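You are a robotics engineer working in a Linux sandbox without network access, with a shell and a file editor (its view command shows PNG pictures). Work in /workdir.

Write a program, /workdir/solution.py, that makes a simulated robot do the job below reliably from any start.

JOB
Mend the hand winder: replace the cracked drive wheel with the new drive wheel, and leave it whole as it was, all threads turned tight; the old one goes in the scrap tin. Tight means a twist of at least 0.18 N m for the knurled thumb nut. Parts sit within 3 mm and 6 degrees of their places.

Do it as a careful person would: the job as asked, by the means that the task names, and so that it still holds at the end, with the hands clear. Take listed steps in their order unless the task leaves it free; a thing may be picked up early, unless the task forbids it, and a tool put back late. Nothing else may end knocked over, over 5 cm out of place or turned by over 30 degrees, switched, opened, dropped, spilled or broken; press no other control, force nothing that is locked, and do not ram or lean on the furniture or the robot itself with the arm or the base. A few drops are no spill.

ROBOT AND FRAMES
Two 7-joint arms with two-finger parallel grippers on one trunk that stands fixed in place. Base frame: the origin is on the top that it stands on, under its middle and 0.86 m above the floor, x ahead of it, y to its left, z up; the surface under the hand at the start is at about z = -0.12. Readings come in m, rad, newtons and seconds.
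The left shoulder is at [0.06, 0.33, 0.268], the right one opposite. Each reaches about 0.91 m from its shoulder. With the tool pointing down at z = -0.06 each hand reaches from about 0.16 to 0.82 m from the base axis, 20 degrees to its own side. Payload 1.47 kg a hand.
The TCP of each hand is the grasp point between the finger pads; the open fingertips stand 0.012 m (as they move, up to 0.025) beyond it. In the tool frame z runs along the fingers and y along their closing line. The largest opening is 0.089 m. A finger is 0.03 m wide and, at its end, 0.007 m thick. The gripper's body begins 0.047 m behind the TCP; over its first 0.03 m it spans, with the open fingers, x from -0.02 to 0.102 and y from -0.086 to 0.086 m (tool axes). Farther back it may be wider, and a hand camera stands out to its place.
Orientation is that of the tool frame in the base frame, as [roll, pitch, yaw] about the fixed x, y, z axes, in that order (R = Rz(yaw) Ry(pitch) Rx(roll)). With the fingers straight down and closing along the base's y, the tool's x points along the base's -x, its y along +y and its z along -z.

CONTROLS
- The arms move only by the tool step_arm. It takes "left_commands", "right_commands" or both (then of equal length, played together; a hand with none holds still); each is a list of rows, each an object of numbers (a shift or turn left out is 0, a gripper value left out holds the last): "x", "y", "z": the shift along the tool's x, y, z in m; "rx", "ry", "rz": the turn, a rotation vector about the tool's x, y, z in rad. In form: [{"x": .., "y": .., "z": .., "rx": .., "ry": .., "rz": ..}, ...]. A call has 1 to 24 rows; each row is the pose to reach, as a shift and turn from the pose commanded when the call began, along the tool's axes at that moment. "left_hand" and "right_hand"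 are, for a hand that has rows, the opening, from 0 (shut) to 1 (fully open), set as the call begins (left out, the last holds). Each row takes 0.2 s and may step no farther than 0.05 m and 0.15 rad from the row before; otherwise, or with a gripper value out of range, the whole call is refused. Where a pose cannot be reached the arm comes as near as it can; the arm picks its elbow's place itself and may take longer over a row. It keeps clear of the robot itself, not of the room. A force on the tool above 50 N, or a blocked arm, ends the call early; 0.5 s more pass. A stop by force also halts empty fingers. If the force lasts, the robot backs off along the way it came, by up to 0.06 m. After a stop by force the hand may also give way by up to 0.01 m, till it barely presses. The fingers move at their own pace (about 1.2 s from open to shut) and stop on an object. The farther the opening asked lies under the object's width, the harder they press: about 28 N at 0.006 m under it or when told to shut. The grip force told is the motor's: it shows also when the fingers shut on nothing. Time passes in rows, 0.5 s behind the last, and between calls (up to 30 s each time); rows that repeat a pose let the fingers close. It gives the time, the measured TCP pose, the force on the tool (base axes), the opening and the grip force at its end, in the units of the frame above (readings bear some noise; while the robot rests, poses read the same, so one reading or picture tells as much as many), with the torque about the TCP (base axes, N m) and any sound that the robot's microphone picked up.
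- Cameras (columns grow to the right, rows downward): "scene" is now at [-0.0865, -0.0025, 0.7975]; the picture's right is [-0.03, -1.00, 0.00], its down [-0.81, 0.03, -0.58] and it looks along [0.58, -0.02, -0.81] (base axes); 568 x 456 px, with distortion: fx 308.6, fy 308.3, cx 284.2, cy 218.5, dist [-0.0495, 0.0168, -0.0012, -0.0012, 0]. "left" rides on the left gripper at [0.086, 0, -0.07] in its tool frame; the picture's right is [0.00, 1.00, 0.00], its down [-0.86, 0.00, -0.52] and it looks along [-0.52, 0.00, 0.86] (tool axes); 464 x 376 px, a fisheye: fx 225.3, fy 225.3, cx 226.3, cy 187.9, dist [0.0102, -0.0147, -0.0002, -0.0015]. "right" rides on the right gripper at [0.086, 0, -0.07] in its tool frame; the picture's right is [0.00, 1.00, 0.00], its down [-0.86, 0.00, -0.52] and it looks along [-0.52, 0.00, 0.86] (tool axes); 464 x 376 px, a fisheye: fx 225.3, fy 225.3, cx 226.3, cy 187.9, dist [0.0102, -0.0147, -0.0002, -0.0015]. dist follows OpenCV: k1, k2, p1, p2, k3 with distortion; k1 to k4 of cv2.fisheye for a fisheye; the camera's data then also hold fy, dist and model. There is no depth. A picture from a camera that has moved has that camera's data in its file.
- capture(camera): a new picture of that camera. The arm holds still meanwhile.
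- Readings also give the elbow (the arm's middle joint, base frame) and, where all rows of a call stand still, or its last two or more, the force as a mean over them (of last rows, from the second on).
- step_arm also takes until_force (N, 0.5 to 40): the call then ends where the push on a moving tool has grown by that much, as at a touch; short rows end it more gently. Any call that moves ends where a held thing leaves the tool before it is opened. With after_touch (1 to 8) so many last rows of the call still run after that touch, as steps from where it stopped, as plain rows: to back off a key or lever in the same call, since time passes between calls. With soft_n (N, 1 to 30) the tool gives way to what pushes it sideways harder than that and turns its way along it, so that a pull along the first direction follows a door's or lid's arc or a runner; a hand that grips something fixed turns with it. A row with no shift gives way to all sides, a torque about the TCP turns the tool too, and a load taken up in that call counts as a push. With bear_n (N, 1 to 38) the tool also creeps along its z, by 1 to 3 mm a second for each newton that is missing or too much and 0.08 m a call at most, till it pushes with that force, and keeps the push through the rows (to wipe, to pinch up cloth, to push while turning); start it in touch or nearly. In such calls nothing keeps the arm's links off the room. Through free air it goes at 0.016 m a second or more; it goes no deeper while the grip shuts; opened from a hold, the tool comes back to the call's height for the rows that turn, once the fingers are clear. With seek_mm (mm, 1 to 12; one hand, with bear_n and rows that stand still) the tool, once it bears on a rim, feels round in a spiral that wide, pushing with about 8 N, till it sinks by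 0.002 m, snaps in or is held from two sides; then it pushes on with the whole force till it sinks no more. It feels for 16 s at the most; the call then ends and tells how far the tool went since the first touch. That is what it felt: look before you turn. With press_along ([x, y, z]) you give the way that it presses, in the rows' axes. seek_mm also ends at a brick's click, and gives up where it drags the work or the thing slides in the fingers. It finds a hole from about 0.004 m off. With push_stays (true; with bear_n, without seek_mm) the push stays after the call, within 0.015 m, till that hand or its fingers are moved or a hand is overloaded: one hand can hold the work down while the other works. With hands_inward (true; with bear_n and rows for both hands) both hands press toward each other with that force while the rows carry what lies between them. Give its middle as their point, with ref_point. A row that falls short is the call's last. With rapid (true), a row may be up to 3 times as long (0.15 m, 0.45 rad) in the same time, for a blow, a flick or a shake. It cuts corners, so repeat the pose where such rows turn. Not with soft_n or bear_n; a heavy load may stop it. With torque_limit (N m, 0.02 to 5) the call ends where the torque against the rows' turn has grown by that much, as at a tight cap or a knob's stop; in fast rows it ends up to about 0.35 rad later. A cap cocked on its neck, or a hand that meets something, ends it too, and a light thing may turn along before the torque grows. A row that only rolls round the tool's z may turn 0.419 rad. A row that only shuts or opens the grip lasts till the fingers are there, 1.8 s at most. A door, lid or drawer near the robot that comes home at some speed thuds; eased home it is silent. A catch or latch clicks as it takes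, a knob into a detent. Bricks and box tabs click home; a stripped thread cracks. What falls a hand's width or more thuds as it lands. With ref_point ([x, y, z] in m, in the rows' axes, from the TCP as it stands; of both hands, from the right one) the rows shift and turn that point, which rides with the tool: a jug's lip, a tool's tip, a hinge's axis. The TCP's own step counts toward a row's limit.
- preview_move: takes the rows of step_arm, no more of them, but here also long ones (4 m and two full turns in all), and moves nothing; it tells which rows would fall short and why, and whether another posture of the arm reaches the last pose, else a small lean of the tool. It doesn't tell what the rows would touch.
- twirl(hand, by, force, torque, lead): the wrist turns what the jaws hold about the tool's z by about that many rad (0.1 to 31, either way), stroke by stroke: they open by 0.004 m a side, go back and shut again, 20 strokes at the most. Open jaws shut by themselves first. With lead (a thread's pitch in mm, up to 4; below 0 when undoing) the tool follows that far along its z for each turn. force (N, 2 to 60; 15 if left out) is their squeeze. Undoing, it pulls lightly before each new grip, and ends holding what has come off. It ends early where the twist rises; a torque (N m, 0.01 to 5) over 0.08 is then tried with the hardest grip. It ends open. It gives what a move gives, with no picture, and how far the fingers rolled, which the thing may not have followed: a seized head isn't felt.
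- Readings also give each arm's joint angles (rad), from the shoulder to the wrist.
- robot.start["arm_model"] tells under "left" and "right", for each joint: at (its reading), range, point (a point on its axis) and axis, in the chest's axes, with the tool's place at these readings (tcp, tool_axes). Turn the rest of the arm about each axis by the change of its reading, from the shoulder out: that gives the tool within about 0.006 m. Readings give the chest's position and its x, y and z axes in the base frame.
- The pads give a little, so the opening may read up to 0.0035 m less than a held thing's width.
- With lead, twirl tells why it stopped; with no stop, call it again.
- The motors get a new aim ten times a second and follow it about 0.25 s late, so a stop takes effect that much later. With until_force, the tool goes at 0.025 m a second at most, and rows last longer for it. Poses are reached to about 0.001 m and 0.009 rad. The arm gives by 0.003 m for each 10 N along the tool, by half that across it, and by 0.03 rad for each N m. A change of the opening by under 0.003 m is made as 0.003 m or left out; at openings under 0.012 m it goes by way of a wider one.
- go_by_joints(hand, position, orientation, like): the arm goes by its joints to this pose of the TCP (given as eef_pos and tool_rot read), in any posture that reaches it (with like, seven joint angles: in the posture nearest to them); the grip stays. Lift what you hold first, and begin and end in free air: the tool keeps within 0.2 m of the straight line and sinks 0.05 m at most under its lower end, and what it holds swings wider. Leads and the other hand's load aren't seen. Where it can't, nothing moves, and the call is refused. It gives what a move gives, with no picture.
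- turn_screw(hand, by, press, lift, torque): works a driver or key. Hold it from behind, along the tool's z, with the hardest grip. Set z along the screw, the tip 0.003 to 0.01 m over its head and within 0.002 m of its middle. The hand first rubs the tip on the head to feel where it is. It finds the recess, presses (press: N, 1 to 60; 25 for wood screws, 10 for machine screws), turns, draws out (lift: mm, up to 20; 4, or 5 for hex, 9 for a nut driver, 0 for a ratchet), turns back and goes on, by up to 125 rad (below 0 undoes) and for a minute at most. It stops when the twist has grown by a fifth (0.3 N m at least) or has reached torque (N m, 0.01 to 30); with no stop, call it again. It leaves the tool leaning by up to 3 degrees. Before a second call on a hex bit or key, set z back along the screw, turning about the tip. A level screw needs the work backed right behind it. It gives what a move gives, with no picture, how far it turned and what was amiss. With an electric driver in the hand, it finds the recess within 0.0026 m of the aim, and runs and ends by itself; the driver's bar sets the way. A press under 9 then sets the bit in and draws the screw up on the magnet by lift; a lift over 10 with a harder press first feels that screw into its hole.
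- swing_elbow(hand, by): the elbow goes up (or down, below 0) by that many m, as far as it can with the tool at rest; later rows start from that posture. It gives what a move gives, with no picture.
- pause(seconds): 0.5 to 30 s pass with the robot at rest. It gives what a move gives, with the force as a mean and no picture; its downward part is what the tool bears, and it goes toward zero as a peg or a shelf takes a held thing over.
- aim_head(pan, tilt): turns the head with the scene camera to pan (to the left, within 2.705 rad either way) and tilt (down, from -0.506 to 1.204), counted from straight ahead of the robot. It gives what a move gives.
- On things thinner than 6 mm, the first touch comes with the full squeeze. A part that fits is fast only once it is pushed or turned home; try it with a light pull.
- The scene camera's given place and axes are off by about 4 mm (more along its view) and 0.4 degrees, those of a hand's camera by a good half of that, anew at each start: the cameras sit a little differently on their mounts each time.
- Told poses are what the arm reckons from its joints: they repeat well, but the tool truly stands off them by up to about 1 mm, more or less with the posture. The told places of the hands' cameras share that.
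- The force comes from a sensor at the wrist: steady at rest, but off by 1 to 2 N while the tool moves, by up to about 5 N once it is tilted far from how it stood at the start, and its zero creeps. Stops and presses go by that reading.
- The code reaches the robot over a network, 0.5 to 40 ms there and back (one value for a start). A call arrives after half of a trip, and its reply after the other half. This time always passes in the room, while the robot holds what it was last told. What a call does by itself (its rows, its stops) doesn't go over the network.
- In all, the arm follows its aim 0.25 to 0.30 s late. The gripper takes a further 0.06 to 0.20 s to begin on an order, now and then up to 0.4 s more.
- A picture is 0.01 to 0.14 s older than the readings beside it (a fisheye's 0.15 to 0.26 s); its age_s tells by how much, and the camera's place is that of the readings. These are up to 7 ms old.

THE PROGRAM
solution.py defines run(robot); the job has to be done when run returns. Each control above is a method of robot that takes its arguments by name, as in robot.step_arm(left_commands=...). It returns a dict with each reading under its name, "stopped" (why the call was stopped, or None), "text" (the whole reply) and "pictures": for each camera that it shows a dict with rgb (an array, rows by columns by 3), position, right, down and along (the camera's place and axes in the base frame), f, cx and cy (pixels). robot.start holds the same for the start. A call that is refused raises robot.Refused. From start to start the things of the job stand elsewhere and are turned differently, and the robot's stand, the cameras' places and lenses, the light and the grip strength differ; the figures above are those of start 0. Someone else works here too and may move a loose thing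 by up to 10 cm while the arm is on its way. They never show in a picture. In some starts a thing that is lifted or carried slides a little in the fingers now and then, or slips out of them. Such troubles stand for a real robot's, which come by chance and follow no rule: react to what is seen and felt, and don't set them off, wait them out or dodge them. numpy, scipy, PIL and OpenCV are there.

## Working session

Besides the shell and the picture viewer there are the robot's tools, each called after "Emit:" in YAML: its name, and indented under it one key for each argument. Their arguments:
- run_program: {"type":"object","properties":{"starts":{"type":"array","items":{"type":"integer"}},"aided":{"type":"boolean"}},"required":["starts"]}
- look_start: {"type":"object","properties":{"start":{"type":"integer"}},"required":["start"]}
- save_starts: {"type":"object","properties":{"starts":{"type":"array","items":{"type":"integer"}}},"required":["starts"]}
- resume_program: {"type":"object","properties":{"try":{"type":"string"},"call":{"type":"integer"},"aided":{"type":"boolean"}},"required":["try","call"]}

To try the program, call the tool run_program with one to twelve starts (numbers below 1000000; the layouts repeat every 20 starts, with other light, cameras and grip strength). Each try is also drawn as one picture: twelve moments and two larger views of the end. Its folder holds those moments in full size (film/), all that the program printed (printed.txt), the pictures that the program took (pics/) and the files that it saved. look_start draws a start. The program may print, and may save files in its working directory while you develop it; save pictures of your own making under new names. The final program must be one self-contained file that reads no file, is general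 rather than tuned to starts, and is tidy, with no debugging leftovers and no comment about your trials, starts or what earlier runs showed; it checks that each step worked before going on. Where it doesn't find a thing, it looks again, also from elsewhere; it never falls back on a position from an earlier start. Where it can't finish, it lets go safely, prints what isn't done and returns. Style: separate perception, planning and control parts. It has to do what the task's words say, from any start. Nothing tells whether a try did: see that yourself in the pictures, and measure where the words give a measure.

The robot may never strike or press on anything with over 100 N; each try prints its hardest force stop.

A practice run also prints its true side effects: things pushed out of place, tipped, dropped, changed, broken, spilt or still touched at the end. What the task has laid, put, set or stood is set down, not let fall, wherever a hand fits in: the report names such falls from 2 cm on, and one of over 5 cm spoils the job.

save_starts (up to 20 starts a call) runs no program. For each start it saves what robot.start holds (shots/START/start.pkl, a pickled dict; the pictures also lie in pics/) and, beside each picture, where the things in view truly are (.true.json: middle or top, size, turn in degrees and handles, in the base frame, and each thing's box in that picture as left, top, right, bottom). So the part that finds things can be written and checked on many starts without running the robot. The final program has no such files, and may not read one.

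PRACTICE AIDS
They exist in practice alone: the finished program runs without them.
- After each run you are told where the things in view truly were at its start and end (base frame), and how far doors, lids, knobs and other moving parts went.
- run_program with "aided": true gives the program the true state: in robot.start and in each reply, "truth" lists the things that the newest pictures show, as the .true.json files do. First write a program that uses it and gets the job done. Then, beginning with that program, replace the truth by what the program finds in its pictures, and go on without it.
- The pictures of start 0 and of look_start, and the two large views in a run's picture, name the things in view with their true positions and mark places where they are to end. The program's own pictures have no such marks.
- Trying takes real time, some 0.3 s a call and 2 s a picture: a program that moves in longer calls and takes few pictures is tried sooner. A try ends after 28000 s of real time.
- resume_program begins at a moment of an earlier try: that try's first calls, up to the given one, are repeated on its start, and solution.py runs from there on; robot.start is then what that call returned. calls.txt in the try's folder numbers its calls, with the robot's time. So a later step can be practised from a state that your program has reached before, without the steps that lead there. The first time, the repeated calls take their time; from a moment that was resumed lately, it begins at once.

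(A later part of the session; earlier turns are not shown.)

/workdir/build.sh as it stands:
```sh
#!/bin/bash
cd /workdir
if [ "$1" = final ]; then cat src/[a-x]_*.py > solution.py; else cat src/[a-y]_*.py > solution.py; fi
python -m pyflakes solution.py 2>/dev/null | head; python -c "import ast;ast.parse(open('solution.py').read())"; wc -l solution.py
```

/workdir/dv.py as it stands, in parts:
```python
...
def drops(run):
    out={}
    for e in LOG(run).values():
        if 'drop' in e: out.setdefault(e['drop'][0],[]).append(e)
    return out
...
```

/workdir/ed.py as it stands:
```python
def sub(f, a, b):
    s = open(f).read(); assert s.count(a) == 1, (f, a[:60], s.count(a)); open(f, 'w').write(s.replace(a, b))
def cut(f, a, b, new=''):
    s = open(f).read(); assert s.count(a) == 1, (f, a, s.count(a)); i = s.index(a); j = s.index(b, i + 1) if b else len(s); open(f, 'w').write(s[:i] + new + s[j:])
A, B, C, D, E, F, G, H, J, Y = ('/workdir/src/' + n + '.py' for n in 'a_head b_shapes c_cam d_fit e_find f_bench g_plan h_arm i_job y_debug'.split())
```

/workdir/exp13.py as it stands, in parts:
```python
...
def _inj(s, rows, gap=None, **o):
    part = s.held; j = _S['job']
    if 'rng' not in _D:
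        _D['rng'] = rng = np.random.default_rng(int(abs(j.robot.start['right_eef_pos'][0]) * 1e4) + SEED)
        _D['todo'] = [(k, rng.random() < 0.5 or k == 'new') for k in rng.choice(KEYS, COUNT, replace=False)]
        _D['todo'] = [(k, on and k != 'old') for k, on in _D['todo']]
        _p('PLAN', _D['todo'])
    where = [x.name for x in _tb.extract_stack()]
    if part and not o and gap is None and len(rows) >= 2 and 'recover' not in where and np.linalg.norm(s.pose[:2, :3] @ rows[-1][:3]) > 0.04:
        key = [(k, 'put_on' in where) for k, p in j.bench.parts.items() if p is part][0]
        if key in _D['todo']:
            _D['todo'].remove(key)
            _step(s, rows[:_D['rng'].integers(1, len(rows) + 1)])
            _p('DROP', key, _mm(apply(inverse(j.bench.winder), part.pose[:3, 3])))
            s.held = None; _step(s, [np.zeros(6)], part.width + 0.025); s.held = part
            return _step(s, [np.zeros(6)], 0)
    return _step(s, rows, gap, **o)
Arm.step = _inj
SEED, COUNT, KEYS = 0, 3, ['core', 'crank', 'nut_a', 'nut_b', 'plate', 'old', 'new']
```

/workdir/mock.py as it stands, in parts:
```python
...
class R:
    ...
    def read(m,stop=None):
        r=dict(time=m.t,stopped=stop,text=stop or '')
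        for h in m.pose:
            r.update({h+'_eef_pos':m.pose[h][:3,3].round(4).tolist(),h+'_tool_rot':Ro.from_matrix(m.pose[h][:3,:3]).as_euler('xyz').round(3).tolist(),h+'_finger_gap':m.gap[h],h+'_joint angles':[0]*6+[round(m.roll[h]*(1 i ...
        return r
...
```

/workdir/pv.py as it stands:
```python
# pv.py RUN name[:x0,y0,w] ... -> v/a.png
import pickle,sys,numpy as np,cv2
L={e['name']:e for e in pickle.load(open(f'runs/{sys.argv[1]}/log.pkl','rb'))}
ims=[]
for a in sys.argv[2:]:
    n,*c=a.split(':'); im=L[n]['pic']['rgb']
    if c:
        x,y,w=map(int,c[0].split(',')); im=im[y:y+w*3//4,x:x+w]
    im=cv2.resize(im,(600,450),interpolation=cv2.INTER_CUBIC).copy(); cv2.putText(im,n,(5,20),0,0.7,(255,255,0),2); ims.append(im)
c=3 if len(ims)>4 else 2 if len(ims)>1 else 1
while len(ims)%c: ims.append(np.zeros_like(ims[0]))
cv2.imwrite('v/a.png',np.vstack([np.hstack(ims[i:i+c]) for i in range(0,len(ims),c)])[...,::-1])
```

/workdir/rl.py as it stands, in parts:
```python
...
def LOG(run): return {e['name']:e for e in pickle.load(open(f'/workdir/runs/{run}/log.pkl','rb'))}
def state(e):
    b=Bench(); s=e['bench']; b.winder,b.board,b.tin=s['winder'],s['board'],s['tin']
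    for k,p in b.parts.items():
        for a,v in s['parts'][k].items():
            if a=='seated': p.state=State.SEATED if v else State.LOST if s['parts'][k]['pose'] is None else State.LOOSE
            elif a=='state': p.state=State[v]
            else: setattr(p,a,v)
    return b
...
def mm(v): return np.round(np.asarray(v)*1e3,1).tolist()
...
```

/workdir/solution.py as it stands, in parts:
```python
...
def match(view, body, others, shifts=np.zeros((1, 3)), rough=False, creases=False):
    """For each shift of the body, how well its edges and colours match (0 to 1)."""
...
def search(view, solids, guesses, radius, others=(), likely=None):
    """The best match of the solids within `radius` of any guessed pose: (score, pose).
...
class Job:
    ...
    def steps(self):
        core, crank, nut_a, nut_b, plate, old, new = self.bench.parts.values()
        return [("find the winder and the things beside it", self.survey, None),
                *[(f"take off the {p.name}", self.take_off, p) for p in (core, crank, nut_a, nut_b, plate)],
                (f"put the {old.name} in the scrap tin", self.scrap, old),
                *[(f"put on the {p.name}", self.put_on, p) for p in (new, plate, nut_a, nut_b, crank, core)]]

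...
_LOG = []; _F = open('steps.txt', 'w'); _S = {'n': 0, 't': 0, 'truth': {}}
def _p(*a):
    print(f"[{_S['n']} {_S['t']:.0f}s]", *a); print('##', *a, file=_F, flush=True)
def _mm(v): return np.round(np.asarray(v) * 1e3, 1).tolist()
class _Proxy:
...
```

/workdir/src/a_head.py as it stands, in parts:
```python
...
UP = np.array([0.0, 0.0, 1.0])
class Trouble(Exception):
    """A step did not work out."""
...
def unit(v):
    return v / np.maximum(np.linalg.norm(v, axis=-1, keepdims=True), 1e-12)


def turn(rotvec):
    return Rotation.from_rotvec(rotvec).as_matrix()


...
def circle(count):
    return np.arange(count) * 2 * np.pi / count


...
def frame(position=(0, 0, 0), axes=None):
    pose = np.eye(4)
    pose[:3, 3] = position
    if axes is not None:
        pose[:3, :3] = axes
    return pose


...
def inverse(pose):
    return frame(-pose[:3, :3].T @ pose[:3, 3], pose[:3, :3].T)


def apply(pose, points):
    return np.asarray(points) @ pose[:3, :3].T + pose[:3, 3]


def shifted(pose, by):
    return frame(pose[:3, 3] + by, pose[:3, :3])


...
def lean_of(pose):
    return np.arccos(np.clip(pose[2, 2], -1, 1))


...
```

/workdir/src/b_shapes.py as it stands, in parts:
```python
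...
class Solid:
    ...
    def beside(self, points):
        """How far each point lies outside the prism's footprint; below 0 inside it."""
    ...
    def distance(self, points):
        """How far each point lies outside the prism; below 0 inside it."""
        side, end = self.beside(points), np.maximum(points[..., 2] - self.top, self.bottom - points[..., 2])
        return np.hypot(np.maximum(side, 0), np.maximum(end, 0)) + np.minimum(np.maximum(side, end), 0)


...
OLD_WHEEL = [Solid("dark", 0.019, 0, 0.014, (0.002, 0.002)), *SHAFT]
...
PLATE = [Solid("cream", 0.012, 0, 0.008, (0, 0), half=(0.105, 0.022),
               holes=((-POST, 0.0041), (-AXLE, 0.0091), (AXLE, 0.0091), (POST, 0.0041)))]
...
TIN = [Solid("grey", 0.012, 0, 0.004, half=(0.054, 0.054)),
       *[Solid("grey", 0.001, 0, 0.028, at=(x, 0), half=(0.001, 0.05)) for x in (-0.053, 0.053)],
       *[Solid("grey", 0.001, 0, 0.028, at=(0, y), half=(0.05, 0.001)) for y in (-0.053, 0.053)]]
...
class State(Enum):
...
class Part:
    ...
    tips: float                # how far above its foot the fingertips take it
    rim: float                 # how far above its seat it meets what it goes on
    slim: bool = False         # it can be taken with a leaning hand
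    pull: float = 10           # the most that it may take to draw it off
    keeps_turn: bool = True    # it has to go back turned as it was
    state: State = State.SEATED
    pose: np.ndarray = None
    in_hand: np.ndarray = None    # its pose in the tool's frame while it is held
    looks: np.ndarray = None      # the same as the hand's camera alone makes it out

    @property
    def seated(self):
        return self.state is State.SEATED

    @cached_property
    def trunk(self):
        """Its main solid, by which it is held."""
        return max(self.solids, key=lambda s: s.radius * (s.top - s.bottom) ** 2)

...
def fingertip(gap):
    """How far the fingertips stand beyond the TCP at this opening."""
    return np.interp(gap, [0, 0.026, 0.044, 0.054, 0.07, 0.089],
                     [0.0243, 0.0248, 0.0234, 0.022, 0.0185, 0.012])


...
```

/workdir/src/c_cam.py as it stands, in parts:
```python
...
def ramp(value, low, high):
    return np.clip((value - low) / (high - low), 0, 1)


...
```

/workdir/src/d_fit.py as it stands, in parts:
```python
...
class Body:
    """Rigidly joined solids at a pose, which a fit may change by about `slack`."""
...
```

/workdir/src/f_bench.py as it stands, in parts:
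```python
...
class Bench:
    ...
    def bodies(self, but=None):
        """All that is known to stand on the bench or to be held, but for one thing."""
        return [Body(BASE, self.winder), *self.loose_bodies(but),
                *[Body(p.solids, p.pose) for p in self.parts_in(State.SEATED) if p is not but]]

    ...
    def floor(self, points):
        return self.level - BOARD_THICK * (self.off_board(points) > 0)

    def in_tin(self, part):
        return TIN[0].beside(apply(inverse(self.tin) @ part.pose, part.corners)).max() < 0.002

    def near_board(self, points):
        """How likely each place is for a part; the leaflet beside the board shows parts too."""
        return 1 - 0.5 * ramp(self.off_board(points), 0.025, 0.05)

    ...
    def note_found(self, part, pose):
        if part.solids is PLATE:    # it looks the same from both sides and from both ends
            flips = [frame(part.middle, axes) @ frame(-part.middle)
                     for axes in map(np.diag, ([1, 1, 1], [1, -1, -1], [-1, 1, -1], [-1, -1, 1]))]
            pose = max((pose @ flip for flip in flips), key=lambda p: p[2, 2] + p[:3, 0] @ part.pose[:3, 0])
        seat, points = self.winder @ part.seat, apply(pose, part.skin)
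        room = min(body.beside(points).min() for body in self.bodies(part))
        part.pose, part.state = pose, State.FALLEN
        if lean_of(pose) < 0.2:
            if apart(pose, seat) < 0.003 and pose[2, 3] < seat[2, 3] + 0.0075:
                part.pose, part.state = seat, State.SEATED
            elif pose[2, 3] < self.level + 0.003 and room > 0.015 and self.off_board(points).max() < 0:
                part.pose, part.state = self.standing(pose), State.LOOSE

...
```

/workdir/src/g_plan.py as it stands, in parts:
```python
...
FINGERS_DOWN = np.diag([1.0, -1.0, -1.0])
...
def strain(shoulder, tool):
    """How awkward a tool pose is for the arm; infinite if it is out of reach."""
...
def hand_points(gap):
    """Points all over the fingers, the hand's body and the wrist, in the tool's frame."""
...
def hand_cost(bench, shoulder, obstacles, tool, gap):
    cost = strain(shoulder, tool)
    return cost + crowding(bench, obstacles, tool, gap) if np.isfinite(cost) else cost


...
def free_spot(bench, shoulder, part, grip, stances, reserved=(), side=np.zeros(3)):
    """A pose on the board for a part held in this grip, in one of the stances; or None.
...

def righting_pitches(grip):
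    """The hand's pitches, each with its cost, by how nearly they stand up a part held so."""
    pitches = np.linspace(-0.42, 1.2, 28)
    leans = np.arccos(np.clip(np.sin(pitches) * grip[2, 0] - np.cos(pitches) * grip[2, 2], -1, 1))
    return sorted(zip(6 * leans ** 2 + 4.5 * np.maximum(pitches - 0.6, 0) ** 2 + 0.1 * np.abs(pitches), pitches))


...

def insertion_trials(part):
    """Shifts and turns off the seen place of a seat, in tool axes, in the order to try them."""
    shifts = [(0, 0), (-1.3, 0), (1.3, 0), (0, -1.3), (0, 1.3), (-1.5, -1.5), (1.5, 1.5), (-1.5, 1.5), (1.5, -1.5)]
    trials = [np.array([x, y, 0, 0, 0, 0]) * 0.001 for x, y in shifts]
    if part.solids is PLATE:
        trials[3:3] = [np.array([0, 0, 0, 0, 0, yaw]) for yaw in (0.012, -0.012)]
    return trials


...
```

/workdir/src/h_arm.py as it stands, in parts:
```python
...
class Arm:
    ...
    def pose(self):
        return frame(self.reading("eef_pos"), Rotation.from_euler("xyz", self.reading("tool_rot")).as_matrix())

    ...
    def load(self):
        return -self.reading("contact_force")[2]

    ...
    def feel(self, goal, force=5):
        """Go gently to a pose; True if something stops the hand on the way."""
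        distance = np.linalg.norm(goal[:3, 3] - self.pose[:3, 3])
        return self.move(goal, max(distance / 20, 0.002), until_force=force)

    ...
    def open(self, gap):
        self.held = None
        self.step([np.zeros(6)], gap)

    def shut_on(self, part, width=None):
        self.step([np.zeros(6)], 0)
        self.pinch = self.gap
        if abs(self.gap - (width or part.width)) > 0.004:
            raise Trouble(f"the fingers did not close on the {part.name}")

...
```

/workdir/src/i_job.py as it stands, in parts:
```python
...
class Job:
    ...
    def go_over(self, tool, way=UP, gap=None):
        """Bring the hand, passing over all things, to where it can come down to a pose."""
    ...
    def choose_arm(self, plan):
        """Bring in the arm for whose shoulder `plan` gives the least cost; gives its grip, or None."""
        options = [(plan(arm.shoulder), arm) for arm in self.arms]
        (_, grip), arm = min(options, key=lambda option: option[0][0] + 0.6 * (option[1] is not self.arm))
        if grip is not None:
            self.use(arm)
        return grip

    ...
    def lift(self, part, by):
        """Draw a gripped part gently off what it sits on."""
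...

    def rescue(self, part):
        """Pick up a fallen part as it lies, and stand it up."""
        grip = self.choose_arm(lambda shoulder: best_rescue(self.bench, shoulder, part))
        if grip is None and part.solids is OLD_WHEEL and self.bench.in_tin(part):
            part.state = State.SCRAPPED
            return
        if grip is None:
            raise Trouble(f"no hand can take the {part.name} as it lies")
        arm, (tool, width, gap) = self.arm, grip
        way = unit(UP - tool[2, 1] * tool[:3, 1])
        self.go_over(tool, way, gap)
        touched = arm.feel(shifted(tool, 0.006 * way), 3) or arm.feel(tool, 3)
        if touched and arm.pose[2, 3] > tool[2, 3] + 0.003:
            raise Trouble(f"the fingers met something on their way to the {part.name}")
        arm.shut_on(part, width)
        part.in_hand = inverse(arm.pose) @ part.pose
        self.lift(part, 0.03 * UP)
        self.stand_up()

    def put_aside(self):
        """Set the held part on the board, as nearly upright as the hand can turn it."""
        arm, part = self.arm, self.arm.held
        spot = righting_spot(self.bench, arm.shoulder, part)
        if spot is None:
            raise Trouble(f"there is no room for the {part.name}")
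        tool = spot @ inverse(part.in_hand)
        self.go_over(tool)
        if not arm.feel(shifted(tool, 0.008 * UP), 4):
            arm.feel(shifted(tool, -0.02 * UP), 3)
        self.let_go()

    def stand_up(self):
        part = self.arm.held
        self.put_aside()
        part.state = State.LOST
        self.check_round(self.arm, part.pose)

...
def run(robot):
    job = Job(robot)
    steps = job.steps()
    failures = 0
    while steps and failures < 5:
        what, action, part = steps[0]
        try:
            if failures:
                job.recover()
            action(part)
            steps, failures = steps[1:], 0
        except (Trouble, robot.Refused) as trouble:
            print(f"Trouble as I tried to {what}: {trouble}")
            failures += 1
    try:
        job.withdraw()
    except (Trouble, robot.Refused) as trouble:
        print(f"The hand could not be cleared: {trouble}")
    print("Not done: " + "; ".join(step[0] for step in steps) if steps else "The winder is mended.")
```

```bash
cd /workdir && cat > /tmp/e4.py <<'EOF'
from ed import *
cut(G, "def righting_pitches(", "def insertion_trials(", '''# How the hand may lean to stand a part up, as pitch and sideways tilt, and what each lean costs.
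LEANS = [*product(np.linspace(-0.42, 1.2, 28), [0]), *product((0, 0.2, 0.4), (-0.5, -0.25, 0.25, 0.5))]
LEAN_AXES = np.array([FINGERS_DOWN @ turn([0, pitch, 0]) @ turn([tilt, 0, 0]) for pitch, tilt in LEANS])
LEAN_COSTS = np.array([4.5 * max(pitch - 0.6, 0) ** 2 + 0.1 * abs(pitch) + 2 * abs(tilt) for pitch, tilt in LEANS])


def righting_costs(grip):
    """The cost of each of the hand's leans, with how far from upright it leaves a part held so."""
    return LEAN_COSTS + 6 * np.arccos(np.clip(LEAN_AXES[:, 2] @ grip[2, :3], -1, 1)) ** 2


def righting_spot(bench, shoulder, part):
    """Where to let go of a part that is held askew: the hand leans over its end of the board."""
    grip = inverse(part.in_hand)
    own_end = bench.board[:3, 0] * np.sign(bench.board[1, 0] * shoulder[1])
    for k in np.argsort(righting_costs(grip)):
        far_over = LEANS[k][0] > 0.5
        stances = [frame(axes=turn(yaw * UP) @ LEAN_AXES[k]) @ part.in_hand
                   for yaw in np.arctan2(-own_end[1], -own_end[0]) + circle(1 if far_over else 4)]
        stances = [shifted(pose, -apply(pose, part.corners)[:, 2].min() * UP) for pose in stances]
        spot = free_spot(bench, shoulder, part, grip, stances, side=own_end * far_over)
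        if spot is not None:
            return spot
    return None


def pinches(part):
    """Where the fingers can pinch a part, in its frame: (middle, closing line, width)."""
    length = max(s.top for s in part.solids if s.at == (0, 0))
    if part.solids is PLATE:
        across = [(0, [0, 1, 0], part.width), (-0.014, UP, length), (0.014, UP, length)]
        return [(part.middle + [x, y, 0], np.multiply(line, way), width)
                for x in np.linspace(-0.075, 0.075, 11) for y, line, width in across for way in (-1, 1)]
    return [*[(part.middle, [np.cos(a), np.sin(a), 0], part.width) for a in circle(24)],
            *[(UP * length / 2, UP * way, length) for way in (-1, 1)]]


def rescue_grips(part):
    """Ways of taking a part that lies anyhow: (cost, tool pose, width, opening)."""
    for middle, line, width in pinches(part):
        point, line = apply(part.pose, middle), part.pose[:3, :3] @ line
        if abs(line[2]) > 0.72:
            continue
        down = unit(line[2] * line - UP)
        for pitch, aside, depth in product(np.linspace(-0.42, 0.42, 7), (0, -0.005, 0.005, -0.01, 0.01),
                                           (0.011, 0.006, 0.002, -0.001)):
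            axes = np.column_stack([np.cross(line, down), line, down]) @ turn([0, pitch, 0])
            tool = frame(point - axes @ [aside, 0, fingertip(width) - depth], axes)
            grip = inverse(part.pose) @ tool
            overlap = depth + abs(grip[2, 2]) * min(part.trunk.top - part.middle[2], 0.012)
            if overlap > 0.0035:
                cost = (2 * ramp(overlap, 0.009, 0.003) + 40 * abs(aside) + 20 * abs(middle[0])
                        + righting_costs(grip).min() + 4 * sum(alike(tool, pose) for pose in part.missed))
                yield cost, tool, width, width + 0.016
                yield cost + 0.75, tool, width, width + 0.006


def alike(a, b):
    """How alike two tool poses are, from 0 to 1."""
    return ramp(np.linalg.norm(a[:3, 3] - b[:3, 3]) + 0.02 * np.linalg.norm(a[:3, :3] - b[:3, :3]), 0.02, 0.005)


def best_rescue(bench, shoulder, part):
    """The best of the rescue grips for which the hand has room: (cost, (tool pose, width, opening))."""
    obstacles, itself = bench.bodies(part), Body(part.solids, part.pose)
    best = np.inf, None
    for cost, tool, width, gap in sorted(rescue_grips(part), key=lambda option: option[0]):
        if cost + strain(shoulder, tool) < best[0]:
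            hand = apply(tool, hand_points(width + 0.008))
            room = itself.distance(hand).min()
            if room > 0 and np.all(hand[:, 2] > bench.floor(hand)):
                cost += 3 * ramp(room, 0.003, 0) + hand_cost(bench, shoulder, obstacles, tool, gap)
                best = (cost, (tool, width, gap)) if cost < best[0] else best
    return best


''')
sub(B, '''    looks: np.ndarray = None      # the same as the hand's camera alone makes it out
''', '''    looks: np.ndarray = None      # the same as the hand's camera alone makes it out
    missed: tuple = ()            # tool poses that have failed to pick it up since it fell
''')
cut(J, "    def rescue(self", "    def put_aside(", '''    def rescue(self, part):
        """Pick up a fallen part as it lies, and stand it up."""
        grip = self.choose_arm(lambda shoulder: best_rescue(self.bench, shoulder, part))
        if grip is None:
            raise Trouble(f"no hand can take the {part.name} as it lies")
        arm, (tool, width, gap) = self.arm, grip
        part.missed += (tool,)
        self.go_over(tool, -tool[:3, 2], gap)
        touched = arm.feel(shifted(tool, -0.006 * tool[:3, 2]), 3) or arm.feel(tool, 3)
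        if touched and arm.pose[2, 3] > tool[2, 3] + 0.003:
            raise Trouble(f"the fingers met something on their way to the {part.name}")
        arm.shut_on(part, width)
        part.in_hand = inverse(arm.pose) @ part.pose
        self.lift(part, 0.03 * UP)
        part.missed = ()
        self.stand_up()

''')
sub(F, '''        if lean_of(pose) < 0.2:
            if apart''', '''        if part.solids is OLD_WHEEL and TIN[0].beside(apply(inverse(self.tin), points)).max() < 0.002:
            part.state = State.SCRAPPED
        elif lean_of(pose) < 0.2:
            if apart''')
cut(F, "    def in_tin(", "    def near_board(")
sub(J, "failures < 5", "failures < 8")
EOF
PYTHONPATH=. python /tmp/e4.py; ./build.sh; cat dv.py; cat > t22.py <<'EOF'
# rescue planner on logged drops
import sys
__name__='x'
exec(open('dv.py').read())
SH={'left':np.array([0.06,0.33,0.268]),'right':np.array([0.06,-0.33,0.268])}
def plan(b,part,tag):
    t0=time.time(); o={h:best_rescue(b,SH[h],part) for h in SH}; h=min(o,key=lambda h:o[h][0]); c,g=o[h]
    s=f"{tag} at {mm(apply(inverse(b.winder),part.pose[:3,3]))} lean {np.degrees(lean_of(part.pose)):.0f} "
    if g is None: print(s,'NO GRIP',f'cpu {time.time()-t0:.0f}',flush=True); return
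    tool,w,gap=g; part.in_hand=inverse(tool)@part.pose; spot=righting_spot(b,SH[h],part)
    print(s,h[0],f"cost {c:.1f} w {w:.3f} room {(gap-w)/2:.3f} tilt {np.degrees(np.arccos(-tool[2,2])):.0f} ->",None if spot is None else f"lean {np.degrees(lean_of(spot)):.0f}",f'cpu {time.time()-t0:.0f}',flush=True)
for s in sys.argv[1].split(','):
    if '_' in s:
        run,n,k=s.split(':'); b=state(LOG(run)[n]); plan(b,b.parts[k],s); continue
    D=drops(f'018_start{s}'); found=pickle.load(open(f'/tmp/found{s}.pkl','rb'))
    for k,es in D.items():
        b=state(es[0]); part=b.parts[k]
        for q in D:
            if q==k: break
            if q in found: b.parts[q].pose=found[q]; b.parts[q].state=State.LOOSE
        b.note_found(part,found[k])
        if part.state is State.FALLEN: plan(b,part,f'{s} {k}')
EOF
export OMP_NUM_THREADS=1 OPENBLAS_NUM_THREADS=1; python t22.py 020_start9:502:plate,020_start5:279:new,1,2,4,5 > /tmp/o1 2>&1 & python t22.py 6,8,12,18 > /tmp/o2 2>&1; wait; cat /tmp/o1 /tmp/o2
```

```text
1907 solution.py
# dv.py run key ... : the 4 views after a drop
import sys
exec(open('rl.py').read())
N={'core':'winding core','crank':'hand crank','plate':'bridge plate','old':'cracked drive wheel','new':'drive wheel','nut_a':'knurled thumb nut','nut_b':'knurled thumb nut'}
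def drops(run):
    out={}
    for e in LOG(run).values():
        if 'drop' in e: out.setdefault(e['drop'][0],[]).append(e)
    return out
if __name__=='__main__':
    ims=[]
    for a in sys.argv[1:]:
        s,k=a.split(':'); es=drops(f'018_start{s}')[k]
        for e in es:
            ims.append(e['pic']['rgb']); print(a,e['time'],[(t['centre'],t['yaw'],t['tilt']) for t in truth(e,N[k])])
    save(ims,4,464)
020_start9:502:plate at [111.6, 24.2, 31.8] lean 65  l cost 9.5 w 0.008 room 0.008 tilt 25 -> lean 61 cpu 2
020_start5:279:new at [-97.0, -115.3, 22.1] lean 108  l cost 7.1 w 0.016 room 0.003 tilt 8 -> lean 31 cpu 2
1 core at [34.4, 76.2, -0.4] lean 0  r cost 0.9 w 0.029 room 0.008 tilt 0 -> lean 0 cpu 5
1 crank at [96.9, -88.8, 0.2] lean 2  r cost 0.0 w 0.054 room 0.008 tilt 0 -> lean 1 cpu 2
1 nut_a at [96.6, 45.9, 31.3] lean 177  r cost 19.3 w 0.026 room 0.008 tilt 24 -> lean 84 cpu 4
1 nut_b at [-76.6, -35.4, 31.2] lean 175  r cost 24.4 w 0.026 room 0.008 tilt 9 -> lean 100 cpu 18
1 plate at [112.3, 1.3, 35.9] lean 20  r cost 0.4 w 0.044 room 0.008 tilt 0 -> lean 0 cpu 1
1 old at [-129.2, -28.2, 21.1] lean 106  r cost 4.7 w 0.016 room 0.008 tilt 2 -> lean 38 cpu 1
2 core at [-93.9, 93.6, 20.2] lean 97  l cost 4.8 w 0.029 room 0.008 tilt 24 -> lean 18 cpu 2
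2 crank at [13.6, 108.6, 24.3] lean 150  r cost 9.9 w 0.054 room 0.008 tilt 25 -> lean 58 cpu 2
2 nut_a at [-135.6, 7.9, -0.3] lean 2  l cost 0.7 w 0.026 room 0.008 tilt 2 -> lean 0 cpu 3
2 plate at [84.9, 29.2, 27.9] lean 33  r cost 2.9 w 0.044 room 0.008 tilt 33 -> lean 1 cpu 3
2 new at [-133.9, 47.2, 20.9] lean 106  l cost 6.5 w 0.016 room 0.008 tilt 11 -> lean 38 cpu 2
4 core at [-19.3, -153.6, 20.2] lean 97  r cost 4.8 w 0.029 room 0.008 tilt 27 -> lean 18 cpu 2
4 nut_a at [-36.7, -80.8, 15.1] lean 179  l cost 20.3 w 0.026 room 0.008 tilt 24 -> lean 87 cpu 4
4 nut_b at [-114.4, -62.0, -0.9] lean 2  l cost 0.5 w 0.026 room 0.008 tilt 1 -> lean 2 cpu 2
4 plate at [101.1, 32.2, 16.1] lean 1  r cost 1.2 w 0.044 room 0.008 tilt 1 -> lean 0 cpu 4
4 old at [-163.4, -55.4, 17.4] lean 80  l cost 4.5 w 0.016 room 0.008 tilt 3 -> lean 19 cpu 4
5 core at [47.4, 192.8, 14.3] lean 93  r cost 3.9 w 0.029 room 0.008 tilt 17 -> lean 18 cpu 1
5 crank at [-53.1, 108.2, 24.3] lean 149  r cost 12.2 w 0.054 room 0.008 tilt 22 -> lean 68 cpu 3
5 nut_a at [-157.1, 35.0, -0.1] lean 1  r cost 3.1 w 0.026 room 0.008 tilt 16 -> lean 1 cpu 22
5 nut_b at [-177.9, 21.5, 15.4] lean 174  r cost 19.4 w 0.026 room 0.008 tilt 16 -> lean 89 cpu 3
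5 plate at [12.7, -1.0, 66.8] lean 5  r cost 0.0 w 0.044 room 0.008 tilt 0 -> lean 2 cpu 1
5 new at [-135.3, 62.2, -0.6] lean 0  r cost 0.1 w 0.016 room 0.008 tilt 0 -> lean 0 cpu 2
6 core at [-89.8, 49.9, 35.5] lean 113  r cost 6.5 w 0.029 room 0.008 tilt 21 -> lean 29 cpu 2
6 crank at [14.9, 91.9, 24.5] lean 150  l cost 11.4 w 0.054 room 0.008 tilt 28 -> lean 60 cpu 3
6 nut_a at [-120.9, 34.1, 0.1] lean 1  NO GRIP cpu 26
6 nut_b at [-139.0, 26.0, 4.8] lean 41  l cost 3.8 w 0.026 room 0.008 tilt 9 -> lean 2 cpu 9
6 plate at [89.5, -40.6, 15.4] lean 1  r cost 2.1 w 0.044 room 0.008 tilt 1 -> lean 0 cpu 13
6 old at [-167.2, -48.5, 21.8] lean 106  r cost 8.3 w 0.016 room 0.003 tilt 2 -> lean 37 cpu 2
8 core at [-77.9, -81.2, -0.2] lean 0  l cost 0.7 w 0.029 room 0.008 tilt 0 -> lean 0 cpu 6
8 crank at [76.4, 67.5, 9.0] lean 21  r cost 1.1 w 0.054 room 0.008 tilt 8 -> lean 2 cpu 2
8 nut_a at [65.8, -70.0, -0.8] lean 1  r cost 0.7 w 0.026 room 0.008 tilt 1 -> lean 1 cpu 4
8 nut_b at [5.8, -1.5, 48.0] lean 9  r cost 0.7 w 0.026 room 0.008 tilt 3 -> lean 2 cpu 2
8 plate at [91.3, 30.7, 22.9] lean 16  r cost 1.6 w 0.044 room 0.008 tilt 12 -> lean 0 cpu 3
8 new at [-65.1, 22.0, 15.4] lean 0  r cost 0.1 w 0.016 room 0.008 tilt 0 -> lean 0 cpu 2
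12 core at [85.1, 72.0, 14.1] lean 43  r cost 1.7 w 0.029 room 0.008 tilt 10 -> lean 11 cpu 13
12 crank at [75.7, -56.8, 11.7] lean 27  r cost 1.1 w 0.054 room 0.008 tilt 12 -> lean 1 cpu 3
12 nut_a at [65.5, -8.4, 48.7] lean 8  r cost 1.0 w 0.026 room 0.008 tilt 1 -> lean 1 cpu 4
12 nut_b at [-97.7, -65.2, -0.3] lean 2  l cost 1.0 w 0.026 room 0.008 tilt 1 -> lean 2 cpu 5
12 plate at [67.4, -7.6, 53.6] lean 33  l cost 2.5 w 0.044 room 0.008 tilt 33 -> lean 1 cpu 3
12 new at [-65.1, 19.8, 15.8] lean 0  r cost 1.8 w 0.016 room 0.003 tilt 0 -> lean 0 cpu 17
18 core at [-155.6, 65.0, 20.6] lean 98  l cost 4.0 w 0.029 room 0.008 tilt 24 -> lean 19 cpu 1
18 crank at [3.7, 85.0, -0.1] lean 1  r cost 1.0 w 0.054 room 0.008 tilt 0 -> lean 1 cpu 5
18 nut_b at [-238.9, -7.5, 16.2] lean 174  l cost 22.6 w 0.026 room 0.008 tilt 8 -> lean 98 cpu 5
18 plate at [131.7, -25.8, 15.9] lean 0  l cost 1.2 w 0.044 room 0.008 tilt 0 -> lean 0 cpu 4
18 new at [-94.7, 93.3, -0.7] lean 0  r cost 0.1 w 0.016 room 0.008 tilt 0 -> lean 0 cpu 1
```

```bash
cd /workdir && python - <<'EOF'
from ed import *
sub(G, '''    return LEAN_COSTS + 6 * np.arccos(np.clip(LEAN_AXES[:, 2] @ grip[2, :3], -1, 1)) ** 2
''', '''    askew = np.arccos(np.clip(LEAN_AXES[:, 2] @ grip[2, :3], -1, 1))
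    return LEAN_COSTS + 6 * askew ** 2 + 4 * ramp(askew, 0.4, 0.56)    # beyond this a tall part falls over
''')
EOF
export OMP_NUM_THREADS=1 OPENBLAS_NUM_THREADS=1; python t22.py 020_start5:279:new,1,2,4 > /tmp/o1 2>&1 & python t22.py 6 > /tmp/o2 2>&1; wait; cat /tmp/o1 /tmp/o2 | grep -E "old|new|core"; grep -E "capture" runs/020_start0/steps.txt | sed -n '8,22p' | cut -c1-80; python pv.py 020_start0 60:130,60,200 64:130,60,200 94:130,60,200 97:130,60,200 2>&1 | tail -1
```

```text
020_start5:279:new at [-97.0, -115.3, 22.1] lean 108  l cost 8.6 w 0.016 room 0.003 tilt 16 -> lean 23 cpu 1
1 core at [34.4, 76.2, -0.4] lean 0  r cost 0.9 w 0.029 room 0.008 tilt 0 -> lean 0 cpu 5
1 old at [-129.2, -28.2, 21.1] lean 106  l cost 5.8 w 0.016 room 0.008 tilt 24 -> lean 20 cpu 1
2 core at [-93.9, 93.6, 20.2] lean 97  l cost 4.8 w 0.029 room 0.008 tilt 24 -> lean 18 cpu 2
2 new at [-133.9, 47.2, 20.9] lean 106  l cost 7.9 w 0.016 room 0.003 tilt 24 -> lean 20 cpu 2
4 core at [-19.3, -153.6, 20.2] lean 97  r cost 4.8 w 0.029 room 0.008 tilt 27 -> lean 18 cpu 2
4 old at [-163.4, -55.4, 17.4] lean 80  l cost 4.5 w 0.016 room 0.008 tilt 3 -> lean 19 cpu 3
6 core at [-89.8, 49.9, 35.5] lean 113  r cost 7.1 w 0.029 room 0.008 tilt 27 -> lean 21 cpu 1
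6 old at [-167.2, -48.5, 21.8] lean 106  r cost 12.3 w 0.016 room 0.003 tilt 2 -> lean 37 cpu 2
35 capture right ['use', 'calibrate', 'look_round', 'look']
41 capture right ['take_off', 'take', 'find', 'look']
47 capture right ['g', 'take_off', 'take', 'look']
53 capture scene ['move', '_inj', 'step', '_ti']
54 capture right ['move', '_inj', 'step', '_ti']
62 capture right ['recover', 'check_round', 'look_round', 'look']
65 capture right ['recover', 'check_round', 'look_round', 'look']
68 capture right ['recover', 'check_round', 'look_round', 'look']
71 capture right ['recover', 'check_round', 'look_round', 'look']
92 capture right ['stand_up', 'check_round', 'look_round', 'look']
95 capture right ['stand_up', 'check_round', 'look_round', 'look']
98 capture right ['stand_up', 'check_round', 'look_round', 'look']
101 capture right ['stand_up', 'check_round', 'look_round', 'look']
107 capture right ['take_off', 'take', 'find', 'look']
113 capture right ['g', 'take_off', 'take', 'look']
KeyError: '60'
```

```bash
cd /workdir && python pv.py 020_start0 41:150,90,160 62 65 68 92 107:150,90,160
```

```text
(no output)
```

View /workdir/v/a.png

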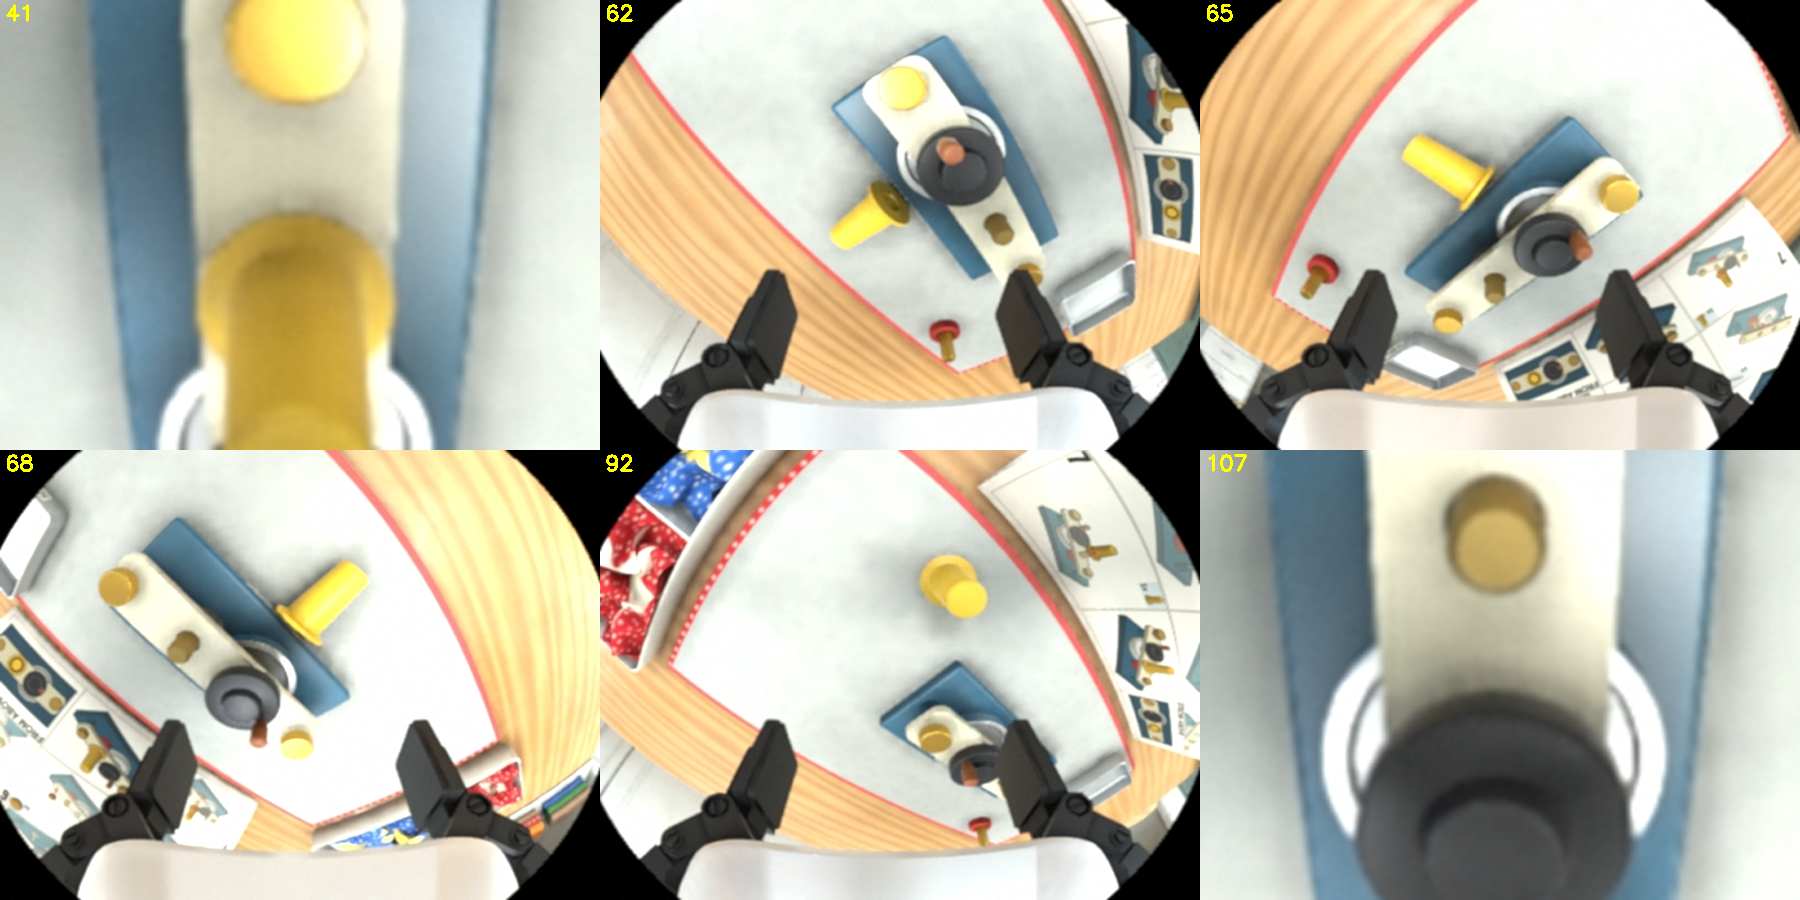

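```bash
cd /workdir && python - <<'EOF'
from ed import *
sub(Y, '''def _p(*a):
    print(f"[{_S['n']} {_S['t']:.0f}s]", *a); print('##', *a, file=_F, flush=True)''', '''def _p(*a):
    if a[0] in ('DROP', 'end'): print(f"[{_S['n']}]", *a[:2])
    print('##', f"@{_S['n']}", *a, file=_F, flush=True)''')
EOF
sed -i "s/for k in rng.choice(KEYS, COUNT, replace=False)\]/for k in map(str, rng.choice(KEYS, COUNT, replace=False))]/; s/^SEED, COUNT, KEYS = 0, 3/SEED, COUNT, KEYS = 1, 4/" exp13.py
cat > rs.py <<'EOF'
import sys,glob,re
for d in sorted(glob.glob(f'/workdir/runs/{sys.argv[1]}_*')):
    out=[]
    for l in open(d+'/steps.txt'):
        m=re.match(r'## @(\d+) (\w+) ?(.*)',l)
        if not m: continue
        n,k,r=m.groups()
        if k=='DROP': out.append(f"\n  @{n} DROP {r.split()[0][2:-2]}")
        elif k=='FOUND': s=re.search(r'(\w+) \[.*tilt (\d+)/(\d+)',r); out.append(f"{r.split(' [')[0].split()[-2]}:{s.group(1)[:3]}{s.group(3)}" if s else r[:40])
        elif k=='TROUBLE' and not (out and 'DROP' in out[-1]): out.append(f"\n  @{n} !{r}")
    print(d.split('/')[-1],*out)
EOF
cat src/[a-y]_*.py exp13.py > solution.py
```

```text
(no output)
```

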